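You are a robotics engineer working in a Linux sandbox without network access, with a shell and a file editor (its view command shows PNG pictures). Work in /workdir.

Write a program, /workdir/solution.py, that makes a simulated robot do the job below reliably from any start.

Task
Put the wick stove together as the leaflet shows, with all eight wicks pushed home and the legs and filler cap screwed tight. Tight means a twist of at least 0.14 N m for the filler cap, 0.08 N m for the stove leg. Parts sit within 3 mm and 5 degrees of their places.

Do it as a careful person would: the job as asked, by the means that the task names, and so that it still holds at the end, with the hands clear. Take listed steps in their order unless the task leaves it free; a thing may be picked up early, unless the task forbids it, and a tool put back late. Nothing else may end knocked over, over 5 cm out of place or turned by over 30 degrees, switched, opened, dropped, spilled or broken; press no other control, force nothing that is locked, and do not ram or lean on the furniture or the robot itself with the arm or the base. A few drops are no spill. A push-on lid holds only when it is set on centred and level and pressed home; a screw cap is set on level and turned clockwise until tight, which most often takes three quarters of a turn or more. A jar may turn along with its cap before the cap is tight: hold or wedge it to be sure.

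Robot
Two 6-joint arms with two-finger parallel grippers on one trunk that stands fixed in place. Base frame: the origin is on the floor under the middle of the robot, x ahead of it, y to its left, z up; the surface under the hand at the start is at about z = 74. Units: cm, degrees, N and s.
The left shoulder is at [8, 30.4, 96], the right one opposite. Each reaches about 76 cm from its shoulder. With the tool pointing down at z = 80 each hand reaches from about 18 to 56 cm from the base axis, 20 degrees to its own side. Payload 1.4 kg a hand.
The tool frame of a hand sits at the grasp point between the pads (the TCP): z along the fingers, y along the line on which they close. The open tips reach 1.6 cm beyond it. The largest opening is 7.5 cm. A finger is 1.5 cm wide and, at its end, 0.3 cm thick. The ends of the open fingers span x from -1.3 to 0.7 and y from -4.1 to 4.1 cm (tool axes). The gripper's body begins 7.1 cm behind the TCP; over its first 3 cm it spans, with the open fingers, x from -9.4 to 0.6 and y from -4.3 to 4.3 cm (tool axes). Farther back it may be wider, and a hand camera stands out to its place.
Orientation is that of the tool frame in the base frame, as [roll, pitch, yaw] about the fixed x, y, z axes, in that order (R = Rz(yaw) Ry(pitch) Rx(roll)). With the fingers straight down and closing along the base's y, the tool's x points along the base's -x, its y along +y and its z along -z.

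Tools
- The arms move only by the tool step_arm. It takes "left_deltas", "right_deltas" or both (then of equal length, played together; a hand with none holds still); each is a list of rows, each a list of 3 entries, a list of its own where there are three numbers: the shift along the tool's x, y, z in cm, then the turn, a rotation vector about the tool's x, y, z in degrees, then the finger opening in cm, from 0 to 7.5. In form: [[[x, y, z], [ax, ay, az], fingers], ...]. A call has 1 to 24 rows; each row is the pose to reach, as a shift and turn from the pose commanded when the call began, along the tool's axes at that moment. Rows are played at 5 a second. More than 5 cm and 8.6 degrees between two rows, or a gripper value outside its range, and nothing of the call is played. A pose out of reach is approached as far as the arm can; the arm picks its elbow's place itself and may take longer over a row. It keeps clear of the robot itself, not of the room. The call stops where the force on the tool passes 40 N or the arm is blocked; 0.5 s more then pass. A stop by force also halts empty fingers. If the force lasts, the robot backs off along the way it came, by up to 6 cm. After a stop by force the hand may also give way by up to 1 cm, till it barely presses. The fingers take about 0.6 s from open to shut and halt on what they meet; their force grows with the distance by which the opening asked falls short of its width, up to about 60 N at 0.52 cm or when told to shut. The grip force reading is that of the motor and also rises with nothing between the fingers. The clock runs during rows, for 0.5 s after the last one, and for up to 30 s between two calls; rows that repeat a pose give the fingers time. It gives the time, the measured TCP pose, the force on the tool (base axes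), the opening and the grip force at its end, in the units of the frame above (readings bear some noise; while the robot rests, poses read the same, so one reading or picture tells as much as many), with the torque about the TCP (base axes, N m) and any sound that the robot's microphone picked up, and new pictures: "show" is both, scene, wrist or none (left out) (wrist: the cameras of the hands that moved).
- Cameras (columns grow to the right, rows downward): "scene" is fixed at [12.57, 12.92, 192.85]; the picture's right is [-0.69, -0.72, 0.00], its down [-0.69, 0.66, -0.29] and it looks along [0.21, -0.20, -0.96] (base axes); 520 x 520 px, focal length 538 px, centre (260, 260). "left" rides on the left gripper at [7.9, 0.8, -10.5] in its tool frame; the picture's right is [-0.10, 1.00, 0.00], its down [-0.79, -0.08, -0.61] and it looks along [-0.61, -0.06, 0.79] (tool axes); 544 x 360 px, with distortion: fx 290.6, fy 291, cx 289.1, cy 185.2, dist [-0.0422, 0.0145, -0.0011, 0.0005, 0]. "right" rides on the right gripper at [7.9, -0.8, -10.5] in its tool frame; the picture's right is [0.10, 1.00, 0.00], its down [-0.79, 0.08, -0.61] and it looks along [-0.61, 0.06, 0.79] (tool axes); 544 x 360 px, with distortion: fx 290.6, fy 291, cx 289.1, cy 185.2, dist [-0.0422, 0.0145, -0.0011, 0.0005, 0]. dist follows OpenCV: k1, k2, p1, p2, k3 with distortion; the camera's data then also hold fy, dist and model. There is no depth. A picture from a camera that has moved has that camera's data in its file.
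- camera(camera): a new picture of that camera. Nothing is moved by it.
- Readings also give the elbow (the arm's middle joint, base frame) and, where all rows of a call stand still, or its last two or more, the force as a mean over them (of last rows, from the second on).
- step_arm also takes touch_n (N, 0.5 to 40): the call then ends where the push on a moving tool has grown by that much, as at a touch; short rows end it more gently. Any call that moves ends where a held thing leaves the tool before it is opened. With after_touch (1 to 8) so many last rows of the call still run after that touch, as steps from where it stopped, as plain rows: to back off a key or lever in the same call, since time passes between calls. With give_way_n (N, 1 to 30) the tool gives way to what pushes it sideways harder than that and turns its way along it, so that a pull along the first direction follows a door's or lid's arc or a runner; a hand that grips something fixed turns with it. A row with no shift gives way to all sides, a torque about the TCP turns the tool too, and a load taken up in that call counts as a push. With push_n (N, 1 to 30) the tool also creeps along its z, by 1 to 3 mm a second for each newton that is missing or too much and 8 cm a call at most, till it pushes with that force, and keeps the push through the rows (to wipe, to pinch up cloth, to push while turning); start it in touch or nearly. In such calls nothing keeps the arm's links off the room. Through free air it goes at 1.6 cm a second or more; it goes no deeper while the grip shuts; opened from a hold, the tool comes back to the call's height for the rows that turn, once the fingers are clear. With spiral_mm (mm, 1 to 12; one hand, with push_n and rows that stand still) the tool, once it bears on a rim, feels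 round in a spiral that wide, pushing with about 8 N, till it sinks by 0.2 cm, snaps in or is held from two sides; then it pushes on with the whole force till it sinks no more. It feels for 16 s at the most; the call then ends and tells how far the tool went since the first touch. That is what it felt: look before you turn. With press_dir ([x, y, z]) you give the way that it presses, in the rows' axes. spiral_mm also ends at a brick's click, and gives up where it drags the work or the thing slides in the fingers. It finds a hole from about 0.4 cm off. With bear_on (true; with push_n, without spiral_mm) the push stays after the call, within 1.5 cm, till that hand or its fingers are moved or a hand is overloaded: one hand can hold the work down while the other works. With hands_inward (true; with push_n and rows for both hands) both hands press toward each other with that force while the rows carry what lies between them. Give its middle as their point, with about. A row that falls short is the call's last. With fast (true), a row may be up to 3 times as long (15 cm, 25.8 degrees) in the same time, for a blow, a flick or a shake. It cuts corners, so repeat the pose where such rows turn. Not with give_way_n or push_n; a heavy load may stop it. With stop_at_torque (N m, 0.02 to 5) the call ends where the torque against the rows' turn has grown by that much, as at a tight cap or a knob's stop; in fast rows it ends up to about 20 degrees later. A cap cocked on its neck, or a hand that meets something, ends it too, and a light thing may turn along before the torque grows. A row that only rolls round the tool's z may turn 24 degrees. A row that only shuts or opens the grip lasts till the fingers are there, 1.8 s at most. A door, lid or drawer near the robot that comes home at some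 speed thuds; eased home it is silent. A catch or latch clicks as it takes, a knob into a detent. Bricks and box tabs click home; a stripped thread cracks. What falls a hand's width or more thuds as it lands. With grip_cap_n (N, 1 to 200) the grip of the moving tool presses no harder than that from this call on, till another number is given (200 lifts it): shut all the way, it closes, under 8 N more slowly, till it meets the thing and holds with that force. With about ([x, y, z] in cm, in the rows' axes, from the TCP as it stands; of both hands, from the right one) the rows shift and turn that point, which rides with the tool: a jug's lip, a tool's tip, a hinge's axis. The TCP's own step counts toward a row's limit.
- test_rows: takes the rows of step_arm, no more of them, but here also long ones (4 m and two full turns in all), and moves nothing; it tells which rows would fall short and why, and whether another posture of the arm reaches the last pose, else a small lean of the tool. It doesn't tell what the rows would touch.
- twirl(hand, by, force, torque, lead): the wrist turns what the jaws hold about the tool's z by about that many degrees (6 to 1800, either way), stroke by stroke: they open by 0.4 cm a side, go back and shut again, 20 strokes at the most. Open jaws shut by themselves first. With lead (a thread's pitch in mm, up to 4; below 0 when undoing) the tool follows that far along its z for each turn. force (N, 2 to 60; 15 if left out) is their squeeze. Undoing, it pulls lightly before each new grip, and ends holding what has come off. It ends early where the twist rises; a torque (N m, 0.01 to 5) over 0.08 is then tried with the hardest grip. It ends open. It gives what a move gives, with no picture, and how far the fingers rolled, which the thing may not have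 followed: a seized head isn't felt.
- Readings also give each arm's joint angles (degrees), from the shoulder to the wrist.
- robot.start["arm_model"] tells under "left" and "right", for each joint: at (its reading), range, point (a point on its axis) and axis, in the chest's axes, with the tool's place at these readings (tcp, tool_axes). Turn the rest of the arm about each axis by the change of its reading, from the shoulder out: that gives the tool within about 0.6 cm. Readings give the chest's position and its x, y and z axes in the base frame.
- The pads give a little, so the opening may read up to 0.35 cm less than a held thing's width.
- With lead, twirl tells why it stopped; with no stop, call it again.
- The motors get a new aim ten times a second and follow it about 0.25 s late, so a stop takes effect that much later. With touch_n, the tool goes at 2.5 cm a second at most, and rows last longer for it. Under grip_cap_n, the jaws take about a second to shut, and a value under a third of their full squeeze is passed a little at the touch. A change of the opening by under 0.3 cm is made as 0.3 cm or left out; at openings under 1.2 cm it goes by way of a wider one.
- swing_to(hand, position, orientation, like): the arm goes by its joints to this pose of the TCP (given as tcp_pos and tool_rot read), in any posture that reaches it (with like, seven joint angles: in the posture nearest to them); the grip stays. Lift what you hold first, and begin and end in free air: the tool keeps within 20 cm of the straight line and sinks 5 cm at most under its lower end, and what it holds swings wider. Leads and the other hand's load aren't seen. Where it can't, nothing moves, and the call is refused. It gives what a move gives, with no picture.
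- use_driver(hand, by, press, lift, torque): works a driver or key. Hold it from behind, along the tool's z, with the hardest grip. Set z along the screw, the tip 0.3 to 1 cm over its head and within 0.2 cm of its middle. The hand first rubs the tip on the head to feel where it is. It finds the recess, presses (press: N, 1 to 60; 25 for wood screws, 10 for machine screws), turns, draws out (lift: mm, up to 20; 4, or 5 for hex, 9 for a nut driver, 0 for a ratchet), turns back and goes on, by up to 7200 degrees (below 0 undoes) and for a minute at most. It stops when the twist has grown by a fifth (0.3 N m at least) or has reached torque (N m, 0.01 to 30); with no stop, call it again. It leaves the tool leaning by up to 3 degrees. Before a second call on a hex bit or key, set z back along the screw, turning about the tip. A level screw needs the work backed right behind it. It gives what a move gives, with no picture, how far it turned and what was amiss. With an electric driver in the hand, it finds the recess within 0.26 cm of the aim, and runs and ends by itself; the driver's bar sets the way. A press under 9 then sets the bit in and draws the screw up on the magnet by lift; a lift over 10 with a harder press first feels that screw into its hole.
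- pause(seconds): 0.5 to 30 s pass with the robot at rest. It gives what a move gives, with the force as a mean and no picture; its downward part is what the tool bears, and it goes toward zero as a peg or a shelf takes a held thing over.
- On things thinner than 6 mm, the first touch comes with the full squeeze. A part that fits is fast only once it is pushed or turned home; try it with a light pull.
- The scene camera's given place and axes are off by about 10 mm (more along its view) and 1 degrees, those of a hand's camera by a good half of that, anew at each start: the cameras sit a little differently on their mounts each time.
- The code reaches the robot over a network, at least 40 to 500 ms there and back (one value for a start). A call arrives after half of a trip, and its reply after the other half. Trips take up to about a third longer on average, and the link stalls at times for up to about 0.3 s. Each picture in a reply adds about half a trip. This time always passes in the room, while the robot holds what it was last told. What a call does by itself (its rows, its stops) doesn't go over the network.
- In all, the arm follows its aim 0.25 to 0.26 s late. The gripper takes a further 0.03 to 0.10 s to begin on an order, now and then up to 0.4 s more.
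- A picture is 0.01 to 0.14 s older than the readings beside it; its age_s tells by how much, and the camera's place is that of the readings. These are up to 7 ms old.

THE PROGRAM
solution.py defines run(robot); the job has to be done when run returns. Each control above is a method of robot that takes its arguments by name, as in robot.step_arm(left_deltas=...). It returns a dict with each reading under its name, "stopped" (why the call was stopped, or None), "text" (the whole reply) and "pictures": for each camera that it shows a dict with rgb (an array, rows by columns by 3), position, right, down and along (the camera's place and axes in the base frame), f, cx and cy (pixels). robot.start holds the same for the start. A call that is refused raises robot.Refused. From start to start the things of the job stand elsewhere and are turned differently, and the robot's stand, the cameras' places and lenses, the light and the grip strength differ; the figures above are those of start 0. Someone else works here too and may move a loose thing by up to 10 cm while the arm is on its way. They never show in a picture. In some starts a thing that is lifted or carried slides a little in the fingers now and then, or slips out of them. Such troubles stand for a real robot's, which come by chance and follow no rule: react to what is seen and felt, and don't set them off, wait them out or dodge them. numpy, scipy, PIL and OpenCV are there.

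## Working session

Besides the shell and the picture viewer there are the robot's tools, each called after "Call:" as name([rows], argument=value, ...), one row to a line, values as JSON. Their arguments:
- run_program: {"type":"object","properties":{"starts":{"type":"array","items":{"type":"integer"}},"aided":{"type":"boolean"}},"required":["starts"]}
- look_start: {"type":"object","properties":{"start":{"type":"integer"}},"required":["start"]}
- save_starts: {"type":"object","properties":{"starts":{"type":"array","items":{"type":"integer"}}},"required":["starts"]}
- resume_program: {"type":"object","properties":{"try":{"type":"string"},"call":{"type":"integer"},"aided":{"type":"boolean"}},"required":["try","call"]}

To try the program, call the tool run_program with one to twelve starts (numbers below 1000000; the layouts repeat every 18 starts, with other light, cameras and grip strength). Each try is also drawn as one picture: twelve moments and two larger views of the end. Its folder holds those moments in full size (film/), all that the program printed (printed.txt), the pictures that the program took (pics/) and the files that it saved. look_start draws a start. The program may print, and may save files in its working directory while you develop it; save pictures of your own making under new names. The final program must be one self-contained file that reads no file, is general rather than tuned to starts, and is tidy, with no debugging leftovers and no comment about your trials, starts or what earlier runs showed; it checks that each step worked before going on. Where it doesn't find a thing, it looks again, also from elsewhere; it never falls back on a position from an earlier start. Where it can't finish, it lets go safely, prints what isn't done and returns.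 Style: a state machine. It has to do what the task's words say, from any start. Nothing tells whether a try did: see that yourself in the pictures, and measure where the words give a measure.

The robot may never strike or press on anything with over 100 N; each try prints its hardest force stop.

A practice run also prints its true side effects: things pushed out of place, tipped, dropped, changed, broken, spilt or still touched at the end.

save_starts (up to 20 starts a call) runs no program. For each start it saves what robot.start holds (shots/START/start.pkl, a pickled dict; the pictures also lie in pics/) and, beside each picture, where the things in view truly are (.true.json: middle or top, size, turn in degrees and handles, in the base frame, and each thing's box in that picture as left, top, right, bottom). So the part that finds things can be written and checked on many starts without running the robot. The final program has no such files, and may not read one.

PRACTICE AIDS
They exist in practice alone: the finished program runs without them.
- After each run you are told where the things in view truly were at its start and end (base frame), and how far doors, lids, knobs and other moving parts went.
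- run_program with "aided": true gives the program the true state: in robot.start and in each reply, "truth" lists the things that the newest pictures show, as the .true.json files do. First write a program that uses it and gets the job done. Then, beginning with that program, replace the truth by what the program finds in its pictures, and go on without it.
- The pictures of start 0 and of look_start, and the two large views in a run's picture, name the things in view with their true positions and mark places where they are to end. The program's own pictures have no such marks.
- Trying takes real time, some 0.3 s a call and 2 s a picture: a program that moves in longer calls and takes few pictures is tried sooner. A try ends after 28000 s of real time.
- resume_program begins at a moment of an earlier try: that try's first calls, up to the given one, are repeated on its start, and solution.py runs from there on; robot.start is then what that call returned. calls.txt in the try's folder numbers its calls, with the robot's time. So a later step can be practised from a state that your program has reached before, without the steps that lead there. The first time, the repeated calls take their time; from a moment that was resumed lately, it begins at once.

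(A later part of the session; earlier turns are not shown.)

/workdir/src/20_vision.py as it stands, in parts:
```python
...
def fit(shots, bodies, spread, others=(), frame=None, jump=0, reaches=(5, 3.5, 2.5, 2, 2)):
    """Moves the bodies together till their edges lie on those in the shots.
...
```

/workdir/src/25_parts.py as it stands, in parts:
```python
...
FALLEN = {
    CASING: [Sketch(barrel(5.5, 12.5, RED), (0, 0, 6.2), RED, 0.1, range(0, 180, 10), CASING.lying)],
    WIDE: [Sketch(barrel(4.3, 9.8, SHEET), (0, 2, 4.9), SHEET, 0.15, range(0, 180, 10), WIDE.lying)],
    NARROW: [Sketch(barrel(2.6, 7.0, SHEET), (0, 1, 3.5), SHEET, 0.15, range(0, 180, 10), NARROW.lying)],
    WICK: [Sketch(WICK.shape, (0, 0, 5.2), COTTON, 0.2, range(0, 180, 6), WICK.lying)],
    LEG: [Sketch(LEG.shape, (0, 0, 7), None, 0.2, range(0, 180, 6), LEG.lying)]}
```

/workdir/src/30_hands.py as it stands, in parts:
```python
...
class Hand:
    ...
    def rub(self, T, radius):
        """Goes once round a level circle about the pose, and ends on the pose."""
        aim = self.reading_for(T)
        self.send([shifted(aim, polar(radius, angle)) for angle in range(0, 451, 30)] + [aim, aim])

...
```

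Call:
run_program(starts=[27,28,29,30,31,33,34,35], aided=true)

```text
start 27: the program ran to its end; ended at 1792 s after 978 calls; force stops 2, the hardest at 50 N; side effects: none; picture: runs/030_start27/film.png
truly, at the start (base frame, cm): stove tank middle [47.7, -2.9, 79.0], turned -88.0 degrees; cotton wick middle [35.5, -18.8, 80.2], turned -90.0 degrees; cotton wick middle [35.5, -22.3, 80.2], turned -90.0 degrees; cotton wick middle [35.5, -25.8, 80.2], turned -90.0 degrees; cotton wick middle [35.5, -29.3, 80.2], turned -90.0 degrees; cotton wick middle [35.5, -32.8, 80.2], turned -90.0 degrees; cotton wick middle [35.5, -36.3, 80.2], turned -90.0 degrees; cotton wick middle [35.5, -39.8, 80.2], turned -90.0 degrees; cotton wick middle [35.5, -43.3, 80.2], turned -90.0 degrees; narrow pierced sleeve middle [44.5, -20.0, 78.5], turned -90.0 degrees; flame spreader middle [44.5, -29.0, 76.3], turned -90.0 degrees; wide pierced sleeve middle [53.7, -24.3, 79.9], turned 178.0 degrees; burner casing middle [63.3, -39.5, 81.2], turned 131.0 degrees; top ring middle [53.2, 27.5, 77.0], turned -88.0 degrees; pan rest middle [46.1, -48.8, 75.5], turned -89.0 degrees; pan rest middle [29.9, -37.5, 75.5], turned 96.0 degrees
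truly, at the end (base frame, cm): stove tank middle [47.6, -2.8, 79.0], turned -88.0 degrees; narrow pierced sleeve middle [47.6, -2.9, 84.9], turned -56.0 degrees; flame spreader middle [47.5, -2.9, 89.0], turned -85.0 degrees; wide pierced sleeve middle [47.7, -2.9, 85.3], turned -149.0 degrees; burner casing middle [47.7, -2.8, 85.7], turned 173.0 degrees; top ring middle [47.6, -2.8, 93.1], turned -88.0 degrees; pan rest middle [51.5, 4.6, 94.1], turned 62.0 degrees; pan rest middle [46.6, -10.7, 93.1], turned 170.0 degrees; pan rest middle [41.9, -47.9, 74.9], turned -43.0 degrees; filler cap middle [39.7, -3.1, 80.4], turned -51.0 degrees; stove leg middle [43.1, 4.5, 86.5], turned 46.0 degrees; stove leg middle [56.2, -2.5, 86.5], turned 47.0 degrees; stove leg middle [43.6, -10.4, 86.5], turned 78.0 degrees; napkin middle [45.6, -62.9, 75.5], its own corners [[48.2, -60.4, 74.0], [52.6, -66.4, 75.9], [46.8, -76.0, 74.1], [34.5, -53.9, 74.1]], 38% lying open; wick board middle [49.5, -31.0, 76.2], turned -90.0 degrees
pick_up: the pan rest slipped out of the fingers
pick_up: the fingers missed the pan rest
pick_up: the fingers missed the pan rest
fetch: no hand can bring the pan rest to its place
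pick_up: the right arm was held up
recover: the stove is not where it was
fetch: no hand can bring the pan rest to its place
pick_up: the pan rest is not where it was
Not fitted: pan rest, pan rest

start 28: the program ran to its end; ended at 1902 s after 1099 calls; force stops 5, the hardest at 48 N; side effects: none; picture: runs/030_start28/film.png
truly, at the start (base frame, cm): stove tank middle [39.8, 8.5, 79.0], turned -95.0 degrees; cotton wick middle [25.5, -8.8, 80.2], turned -90.0 degrees; cotton wick middle [25.5, -12.3, 80.2], turned -90.0 degrees; cotton wick middle [25.5, -15.8, 80.2], turned -90.0 degrees; cotton wick middle [25.5, -19.3, 80.2], turned -90.0 degrees; cotton wick middle [25.5, -22.8, 80.2], turned -90.0 degrees; cotton wick middle [25.5, -26.3, 80.2], turned -90.0 degrees; cotton wick middle [25.5, -29.8, 80.2], turned -90.0 degrees; cotton wick middle [25.5, -33.3, 80.2], turned -90.0 degrees; narrow pierced sleeve middle [30.2, -11.5, 78.5], turned -171.0 degrees; flame spreader middle [34.5, -19.0, 76.3], turned -90.0 degrees; wide pierced sleeve middle [51.1, -15.8, 79.9], turned 77.0 degrees; burner casing middle [37.0, -32.2, 81.2], turned -77.0 degrees; top ring middle [43.7, 36.4, 77.0], turned -92.0 degrees; pan rest middle [24.4, -1.3, 75.5], turned 5.0 degrees; pan rest middle [20.3, -31.3, 75.5], turned 71.0 degrees
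truly, at the end (base frame, cm): stove tank middle [39.9, 8.5, 79.0], turned -95.0 degrees; narrow pierced sleeve middle [39.9, 8.5, 84.9], turned 167.0 degrees; flame spreader middle [39.9, 8.6, 89.0], turned -65.0 degrees; wide pierced sleeve middle [40.0, 8.5, 85.3], turned 87.0 degrees; burner casing middle [40.0, 8.6, 85.7], turned -18.0 degrees; top ring middle [39.9, 8.5, 93.1], turned 145.0 degrees; pan rest middle [44.7, 15.4, 94.1], turned 55.0 degrees; pan rest middle [43.5, -14.4, 76.5], turned -30.0 degrees; pan rest middle [48.2, -37.5, 75.5], turned 118.0 degrees; filler cap middle [32.1, 9.1, 80.4], turned 65.0 degrees; stove leg middle [48.5, 7.8, 86.5], turned -35.0 degrees; stove leg middle [36.3, 16.3, 86.5], turned 40.0 degrees; napkin middle [35.6, -52.9, 75.5], its own corners [[38.2, -50.4, 74.0], [42.6, -56.4, 75.9], [36.8, -66.0, 74.1], [24.5, -43.9, 74.1]], 38% lying open; ring board middle [38.8, 36.5, 75.2], turned -92.0 degrees; red tray middle [37.5, -77.0, 76.0], turned -90.0 degrees; wick board middle [39.5, -21.0, 76.2], turned -90.0 degrees
pick_up: the right arm was held up
inspect: the pan rest does not sit right
insert: the stove is not where it was
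insert: the stove is not where it was
stop_over: the left arm was held up
stop_over: the left arm was held up
stop_over: the left arm was held up
stop_over: the left arm was held up
give_up: the left arm was held up
give_up: the left arm was held up
Not fitted: pan rest, pan rest

start 29: the program ran to its end; ended at 1435 s after 646 calls; force stops 1, the hardest at 40 N; side effects: none; picture: runs/030_start29/film.png
truly, at the start (base frame, cm): stove tank middle [53.5, 8.0, 79.0], turned -90.0 degrees; cotton wick middle [40.5, -8.7, 80.2], turned -90.0 degrees; cotton wick middle [40.5, -12.2, 80.2], turned -90.0 degrees; cotton wick middle [40.5, -15.7, 80.2], turned -90.0 degrees; cotton wick middle [40.5, -19.2, 80.2], turned -90.0 degrees; cotton wick middle [40.5, -22.7, 80.2], turned -90.0 degrees; cotton wick middle [40.5, -26.2, 80.2], turned -90.0 degrees; cotton wick middle [40.5, -29.7, 80.2], turned -90.0 degrees; cotton wick middle [40.5, -33.2, 80.2], turned -90.0 degrees; narrow pierced sleeve middle [53.6, -7.0, 78.5], turned -73.0 degrees; flame spreader middle [49.5, -19.0, 76.3], turned -90.0 degrees; wide pierced sleeve middle [73.8, -20.5, 79.5], turned 54.0 degrees; burner casing middle [61.5, -38.1, 80.9], turned -175.0 degrees; top ring middle [59.5, 35.5, 77.0], turned -90.0 degrees; pan rest middle [52.0, -38.9, 75.5], turned -73.0 degrees; pan rest middle [60.6, -25.1, 76.5], turned 69.0 degrees
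truly, at the end (base frame, cm): stove tank middle [48.9, 5.5, 79.0], turned -74.0 degrees; cotton wick middle [51.6, 7.6, 81.2], turned -74.0 degrees; cotton wick middle [49.3, 8.9, 81.2], turned -74.0 degrees; cotton wick middle [46.8, 8.2, 81.2], turned -59.0 degrees; cotton wick middle [48.5, 2.2, 81.2], turned -75.0 degrees; cotton wick middle [45.6, 6.0, 81.2], turned -46.0 degrees; cotton wick middle [46.3, 3.5, 81.2], turned -15.0 degrees; narrow pierced sleeve middle [48.9, 5.5, 84.9], turned -76.0 degrees; flame spreader middle [49.0, 5.5, 89.0], turned -60.0 degrees; wide pierced sleeve middle [83.1, -13.9, 78.3], turned 68.0 degrees; burner casing middle [61.5, -38.1, 80.9], turned -175.0 degrees; top ring middle [59.5, 35.5, 77.0], turned -90.0 degrees; pan rest middle [52.0, -38.9, 75.5], turned -73.0 degrees; pan rest middle [60.6, -25.1, 76.5], turned 69.0 degrees; pan rest middle [34.8, -12.6, 75.5], turned -102.0 degrees; filler cap middle [41.3, 3.4, 80.4], turned -140.0 degrees
pick_up: the filler cap cannot be gripped that way
pick_up: the left arm was held up
carry: the wide sleeve slipped out of the fingers
fetch: no hand can bring the wide sleeve to its place
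fetch: no hand can bring the wide sleeve to its place
fetch: no hand can bring the wide sleeve to its place
fetch: no hand can bring the wide sleeve to its place
fetch: no hand can bring the wide sleeve to its place
fetch: no hand can bring the wide sleeve to its place
fetch: no hand can bring the wide sleeve to its place
Not fitted: wide sleeve, casing, leg, leg, leg, top ring, pan rest, pan rest, pan rest

start 30: the program ran to its end; ended at 1813 s after 970 calls; force stops 0; side effects: none; picture: runs/030_start30/film.png
truly, at the start (base frame, cm): stove tank middle [59.0, 2.0, 79.0], turned -87.0 degrees; cotton wick middle [45.5, -13.8, 80.2], turned -90.0 degrees; cotton wick middle [45.5, -17.3, 80.2], turned -90.0 degrees; cotton wick middle [45.5, -20.8, 80.2], turned -90.0 degrees; cotton wick middle [45.5, -24.3, 80.2], turned -90.0 degrees; cotton wick middle [45.5, -27.8, 80.2], turned -90.0 degrees; cotton wick middle [45.5, -31.3, 80.2], turned -90.0 degrees; cotton wick middle [45.5, -34.8, 80.2], turned -90.0 degrees; cotton wick middle [45.5, -38.3, 80.2], turned -90.0 degrees; narrow pierced sleeve middle [43.3, 2.5, 77.5], turned 104.0 degrees; flame spreader middle [54.5, -24.0, 76.3], turned -90.0 degrees; wide pierced sleeve middle [68.0, -17.5, 79.9], turned -90.0 degrees; burner casing middle [69.5, -30.4, 81.2], turned -84.0 degrees; top ring middle [62.2, 30.0, 77.0], turned -89.0 degrees; pan rest middle [73.0, -40.2, 76.5], turned 110.0 degrees; pan rest middle [46.9, -46.2, 75.5], turned -165.0 degrees
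truly, at the end (base frame, cm): stove tank middle [48.8, 2.9, 79.0], turned -86.0 degrees; narrow pierced sleeve middle [48.9, 2.9, 84.9], turned -28.0 degrees; flame spreader middle [48.9, 2.9, 89.0], turned -57.0 degrees; wide pierced sleeve middle [48.9, 2.9, 85.3], turned -47.0 degrees; burner casing middle [48.9, 2.9, 85.7], turned -40.0 degrees; top ring middle [48.9, 2.9, 93.1], turned -86.0 degrees; pan rest middle [40.5, 2.3, 94.1], turned -176.0 degrees; pan rest middle [52.5, 10.4, 94.1], turned -115.0 degrees; pan rest middle [53.6, -4.1, 94.1], turned -57.0 degrees; filler cap middle [41.0, 2.4, 80.4], turned 21.0 degrees; stove leg middle [57.4, 3.5, 86.5], turned 34.0 degrees; stove leg middle [44.0, 10.1, 86.5], turned 50.0 degrees; stove leg middle [45.1, -4.8, 86.5], turned 65.0 degrees; napkin middle [55.6, -57.9, 75.5], its own corners [[58.2, -55.4, 74.0], [62.6, -61.4, 75.9], [56.8, -71.0, 74.1], [44.5, -48.9, 74.1]], 38% lying open
The stove is put together.

start 31: the program ran to its end; ended at 1886 s after 963 calls; force stops 6, the hardest at 51 N; side effects: none; picture: runs/030_start31/film.png
truly, at the start (base frame, cm): stove tank middle [45.0, 13.0, 79.0], turned -89.0 degrees; cotton wick middle [30.5, -3.7, 80.2], turned -90.0 degrees; cotton wick middle [30.5, -7.2, 80.2], turned -90.0 degrees; cotton wick middle [30.5, -10.7, 80.2], turned -90.0 degrees; cotton wick middle [30.5, -14.2, 80.2], turned -90.0 degrees; cotton wick middle [30.5, -17.7, 80.2], turned -90.0 degrees; cotton wick middle [30.5, -21.2, 80.2], turned -90.0 degrees; cotton wick middle [30.5, -24.7, 80.2], turned -90.0 degrees; cotton wick middle [30.5, -28.2, 80.2], turned -90.0 degrees; narrow pierced sleeve middle [38.0, -2.4, 78.5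], turned 61.0 degrees; flame spreader middle [39.5, -14.0, 76.3], turned -90.0 degrees; wide pierced sleeve middle [48.8, -11.9, 79.9], turned 0.0 degrees; burner casing middle [45.6, -28.6, 81.2], turned -145.0 degrees; top ring middle [49.4, 39.6, 77.0], turned -90.0 degrees; pan rest middle [26.6, -21.4, 75.5], turned 89.0 degrees; pan rest middle [26.0, -12.1, 74.4], turned -63.0 degrees
truly, at the end (base frame, cm): stove tank middle [44.7, 13.1, 79.0], turned -90.0 degrees; narrow pierced sleeve middle [44.7, 13.1, 84.9], turned 59.0 degrees; flame spreader middle [44.8, 13.1, 89.0], turned -46.0 degrees; wide pierced sleeve middle [44.8, 13.1, 85.3], turned 28.0 degrees; burner casing middle [44.7, 13.1, 85.7], turned -96.0 degrees; top ring middle [44.7, 13.2, 93.1], turned -91.0 degrees; pan rest middle [49.0, 20.4, 94.1], turned -121.0 degrees; pan rest middle [44.8, 0.2, 75.0], turned 65.0 degrees; pan rest middle [48.8, 5.8, 94.1], turned -62.0 degrees; filler cap middle [36.8, 13.2, 80.4], turned -36.0 degrees; stove leg middle [40.5, 20.6, 86.5], turned 14.0 degrees; stove leg middle [53.3, 13.0, 86.5], turned 0.0 degrees; stove leg middle [40.4, 5.7, 86.5], turned 44.0 degrees; napkin middle [40.7, -47.9, 75.5], its own corners [[43.2, -45.4, 74.0], [47.6, -51.4, 75.9], [41.9, -61.0, 74.1], [29.5, -38.9, 74.1]], 38% lying open; ring board middle [44.4, 39.6, 75.2], turned -90.0 degrees; red tray middle [42.5, -72.0, 76.0], turned -90.0 degrees
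pick_up: the right arm was held up
pick_up: the right arm was held up
pick_up: the right arm was held up
pick_up: the right arm was held up
pick_up: the right arm was held up
pick_up: the pan rest is not where it was
pick_up: the pan rest cannot be gripped that way
fetch: no hand can bring the pan rest to its place
Not fitted: pan rest

start 33: the program ran to its end; ended at 369 s after 179 calls; force stops 0; side effects: none; picture: runs/030_start33/film.png
truly, at the start (base frame, cm): stove tank middle [44.8, 17.7, 79.0], turned -91.0 degrees; cotton wick middle [35.5, 1.2, 80.2], turned -90.0 degrees; cotton wick middle [35.5, -2.3, 80.2], turned -90.0 degrees; cotton wick middle [35.5, -5.8, 80.2], turned -90.0 degrees; cotton wick middle [35.5, -9.3, 80.2], turned -90.0 degrees; cotton wick middle [35.5, -12.8, 80.2], turned -90.0 degrees; cotton wick middle [35.5, -16.3, 80.2], turned -90.0 degrees; cotton wick middle [35.5, -19.8, 80.2], turned -90.0 degrees; cotton wick middle [35.5, -23.3, 80.2], turned -90.0 degrees; narrow pierced sleeve middle [47.5, -0.1, 78.5], turned -131.0 degrees; flame spreader middle [44.5, -9.0, 76.3], turned -90.0 degrees; wide pierced sleeve middle [60.4, -8.0, 79.9], turned 67.0 degrees; burner casing middle [57.6, -22.9, 81.2], turned 104.0 degrees; top ring middle [53.6, 45.9, 77.0], turned -86.0 degrees; pan rest middle [31.0, -27.4, 75.5], turned -141.0 degrees; pan rest middle [30.9, -7.9, 75.5], turned 59.0 degrees
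truly, at the end (base frame, cm): stove tank middle [44.8, 17.7, 79.0], turned -91.0 degrees; cotton wick middle [35.5, 1.2, 80.2], turned -90.0 degrees; cotton wick middle [35.5, -2.3, 80.2], turned -90.0 degrees; cotton wick middle [35.5, -5.8, 80.2], turned -90.0 degrees; cotton wick middle [35.5, -9.3, 80.2], turned -90.0 degrees; cotton wick middle [35.5, -12.8, 80.2], turned -90.0 degrees; cotton wick middle [35.5, -16.3, 80.2], turned -90.0 degrees; cotton wick middle [35.5, -19.8, 80.2], turned -90.0 degrees; cotton wick middle [35.5, -23.3, 80.2], turned -90.0 degrees; narrow pierced sleeve middle [47.5, -0.1, 78.5], turned -131.0 degrees; flame spreader middle [44.5, -9.0, 76.3], turned -90.0 degrees; wide pierced sleeve middle [60.4, -8.0, 79.9], turned 67.0 degrees; burner casing middle [57.6, -22.9, 81.2], turned 104.0 degrees; top ring middle [53.7, 46.1, 77.0], turned -86.0 degrees; pan rest middle [31.0, -27.4, 75.5], turned -141.0 degrees; pan rest middle [30.9, -7.9, 75.5], turned 59.0 degrees
pick_up: the fingers missed the filler cap
pick_up: the filler cap cannot be gripped that way
pick_up: the filler cap cannot be gripped that way
pick_up: the filler cap is not where it was
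pick_up: the fingers missed the filler cap
fetch: no hand can bring the filler cap to its place
fetch: no hand can bring the filler cap to its place
fetch: no hand can bring the filler cap to its place
Not fitted: filler cap, wick, wick, wick, wick, wick, wick, wick, wick, narrow sleeve, flame spreader, wide sleeve, casing, leg, leg, leg, top ring, pan rest, pan rest, pan rest

start 34: the program ran to its end; ended at 1972 s after 941 calls; force stops 0; side effects: none; picture: runs/030_start34/film.png
truly, at the start (base frame, cm): stove tank middle [38.0, 10.9, 79.0], turned -90.0 degrees; cotton wick middle [25.5, -8.7, 80.2], turned -90.0 degrees; cotton wick middle [25.5, -12.2, 80.2], turned -90.0 degrees; cotton wick middle [25.5, -15.7, 80.2], turned -90.0 degrees; cotton wick middle [25.5, -19.2, 80.2], turned -90.0 degrees; cotton wick middle [25.5, -22.7, 80.2], turned -90.0 degrees; cotton wick middle [25.5, -26.2, 80.2], turned -90.0 degrees; cotton wick middle [25.5, -29.7, 80.2], turned -90.0 degrees; cotton wick middle [25.5, -33.2, 80.2], turned -90.0 degrees; narrow pierced sleeve middle [34.5, -10.0, 78.5], turned -90.0 degrees; flame spreader middle [34.5, -19.0, 76.3], turned -90.0 degrees; wide pierced sleeve middle [44.3, -8.3, 79.9], turned 10.0 degrees; burner casing middle [47.9, -24.0, 81.2], turned -119.0 degrees; top ring middle [44.5, 35.5, 77.0], turned -90.0 degrees; pan rest middle [30.7, -39.3, 75.5], turned -126.0 degrees; pan rest middle [39.6, -38.4, 75.5], turned -61.0 degrees
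truly, at the end (base frame, cm): stove tank middle [38.0, 11.0, 79.0], turned -90.0 degrees; narrow pierced sleeve middle [38.1, 11.0, 84.9], turned -31.0 degrees; flame spreader middle [38.1, 11.1, 89.0], turned -47.0 degrees; wide pierced sleeve middle [38.1, 11.0, 85.3], turned 25.0 degrees; burner casing middle [38.1, 11.1, 85.7], turned -71.0 degrees; top ring middle [38.1, 11.0, 93.1], turned 150.0 degrees; pan rest middle [29.7, 11.1, 94.1], turned 1.0 degrees; pan rest middle [42.2, 3.7, 94.1], turned -61.0 degrees; pan rest middle [42.4, 18.3, 94.1], turned -122.0 degrees; filler cap middle [30.1, 11.1, 80.4], turned -124.0 degrees; stove leg middle [33.7, 3.6, 86.5], turned 12.0 degrees; stove leg middle [46.6, 11.0, 86.5], turned 15.0 degrees; stove leg middle [33.8, 18.5, 86.5], turned 11.0 degrees; napkin middle [35.6, -52.9, 75.5], its own corners [[38.2, -50.4, 74.0], [42.6, -56.4, 75.9], [36.8, -66.0, 74.1], [24.5, -43.9, 74.1]], 38% lying open; ring board middle [39.5, 35.5, 75.2], turned -90.0 degrees; red tray middle [37.5, -77.0, 76.0], turned -90.0 degrees
The stove is put together.

start 35: the program ran to its end; ended at 1995 s after 1044 calls; force stops 2, the hardest at 44 N; side effects: none; picture: runs/030_start35/film.png
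truly, at the start (base frame, cm): stove tank middle [50.0, 13.6, 79.0], turned -81.0 degrees; cotton wick middle [35.5, -3.7, 80.2], turned -90.0 degrees; cotton wick middle [35.5, -7.2, 80.2], turned -90.0 degrees; cotton wick middle [35.5, -10.7, 80.2], turned -90.0 degrees; cotton wick middle [35.5, -14.2, 80.2], turned -90.0 degrees; cotton wick middle [35.5, -17.7, 80.2], turned -90.0 degrees; cotton wick middle [35.5, -21.2, 80.2], turned -90.0 degrees; cotton wick middle [35.5, -24.7, 80.2], turned -90.0 degrees; cotton wick middle [35.5, -28.2, 80.2], turned -90.0 degrees; narrow pierced sleeve middle [44.5, -5.0, 78.5], turned -90.0 degrees; flame spreader middle [44.5, -14.0, 76.3], turned -90.0 degrees; wide pierced sleeve middle [58.0, -7.5, 79.9], turned -90.0 degrees; burner casing middle [63.0, -21.5, 81.2], turned 161.0 degrees; top ring middle [54.5, 41.2, 77.0], turned -91.0 degrees; pan rest middle [30.7, 6.6, 75.5], turned -143.0 degrees; pan rest middle [38.9, -9.4, 76.5], turned -104.0 degrees
truly, at the end (base frame, cm): stove tank middle [51.8, 15.3, 79.0], turned -80.0 degrees; flame spreader middle [51.8, 15.3, 89.0], turned -64.0 degrees; wide pierced sleeve middle [51.8, 15.2, 85.3], turned -59.0 degrees; burner casing middle [51.8, 15.3, 85.7], turned -149.0 degrees; top ring middle [51.8, 15.2, 93.1], turned -80.0 degrees; pan rest middle [54.7, 23.1, 94.1], turned -110.0 degrees; pan rest middle [54.1, -8.0, 75.4], turned -128.0 degrees; pan rest middle [57.2, 8.8, 94.1], turned 130.0 degrees; filler cap middle [44.0, 13.9, 80.4], turned -66.0 degrees; stove leg middle [46.3, 21.9, 86.5], turned 11.0 degrees; stove leg middle [48.8, 7.2, 86.5], turned 54.0 degrees; napkin middle [45.7, -47.9, 75.5], its own corners [[48.2, -45.4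, 74.0], [52.6, -51.4, 75.9], [46.9, -61.0, 74.1], [34.5, -38.9, 74.1]], 38% lying open; ring board middle [49.5, 41.3, 75.2], turned -91.0 degrees; red tray middle [47.5, -72.0, 76.0], turned -90.0 degrees
pick_up: the leg slipped out of the fingers
pick_up: the pan rest is not where it was
fetch: no hand can bring the pan rest to its place
pick_up: the pan rest cannot be gripped that way
pick_up: the right arm was held up
pick_up: the left arm was held up
recover: the stove is not where it was
pick_up: the pan rest is not where it was
pick_up: the pan rest cannot be gripped that way
Not fitted: pan rest
```

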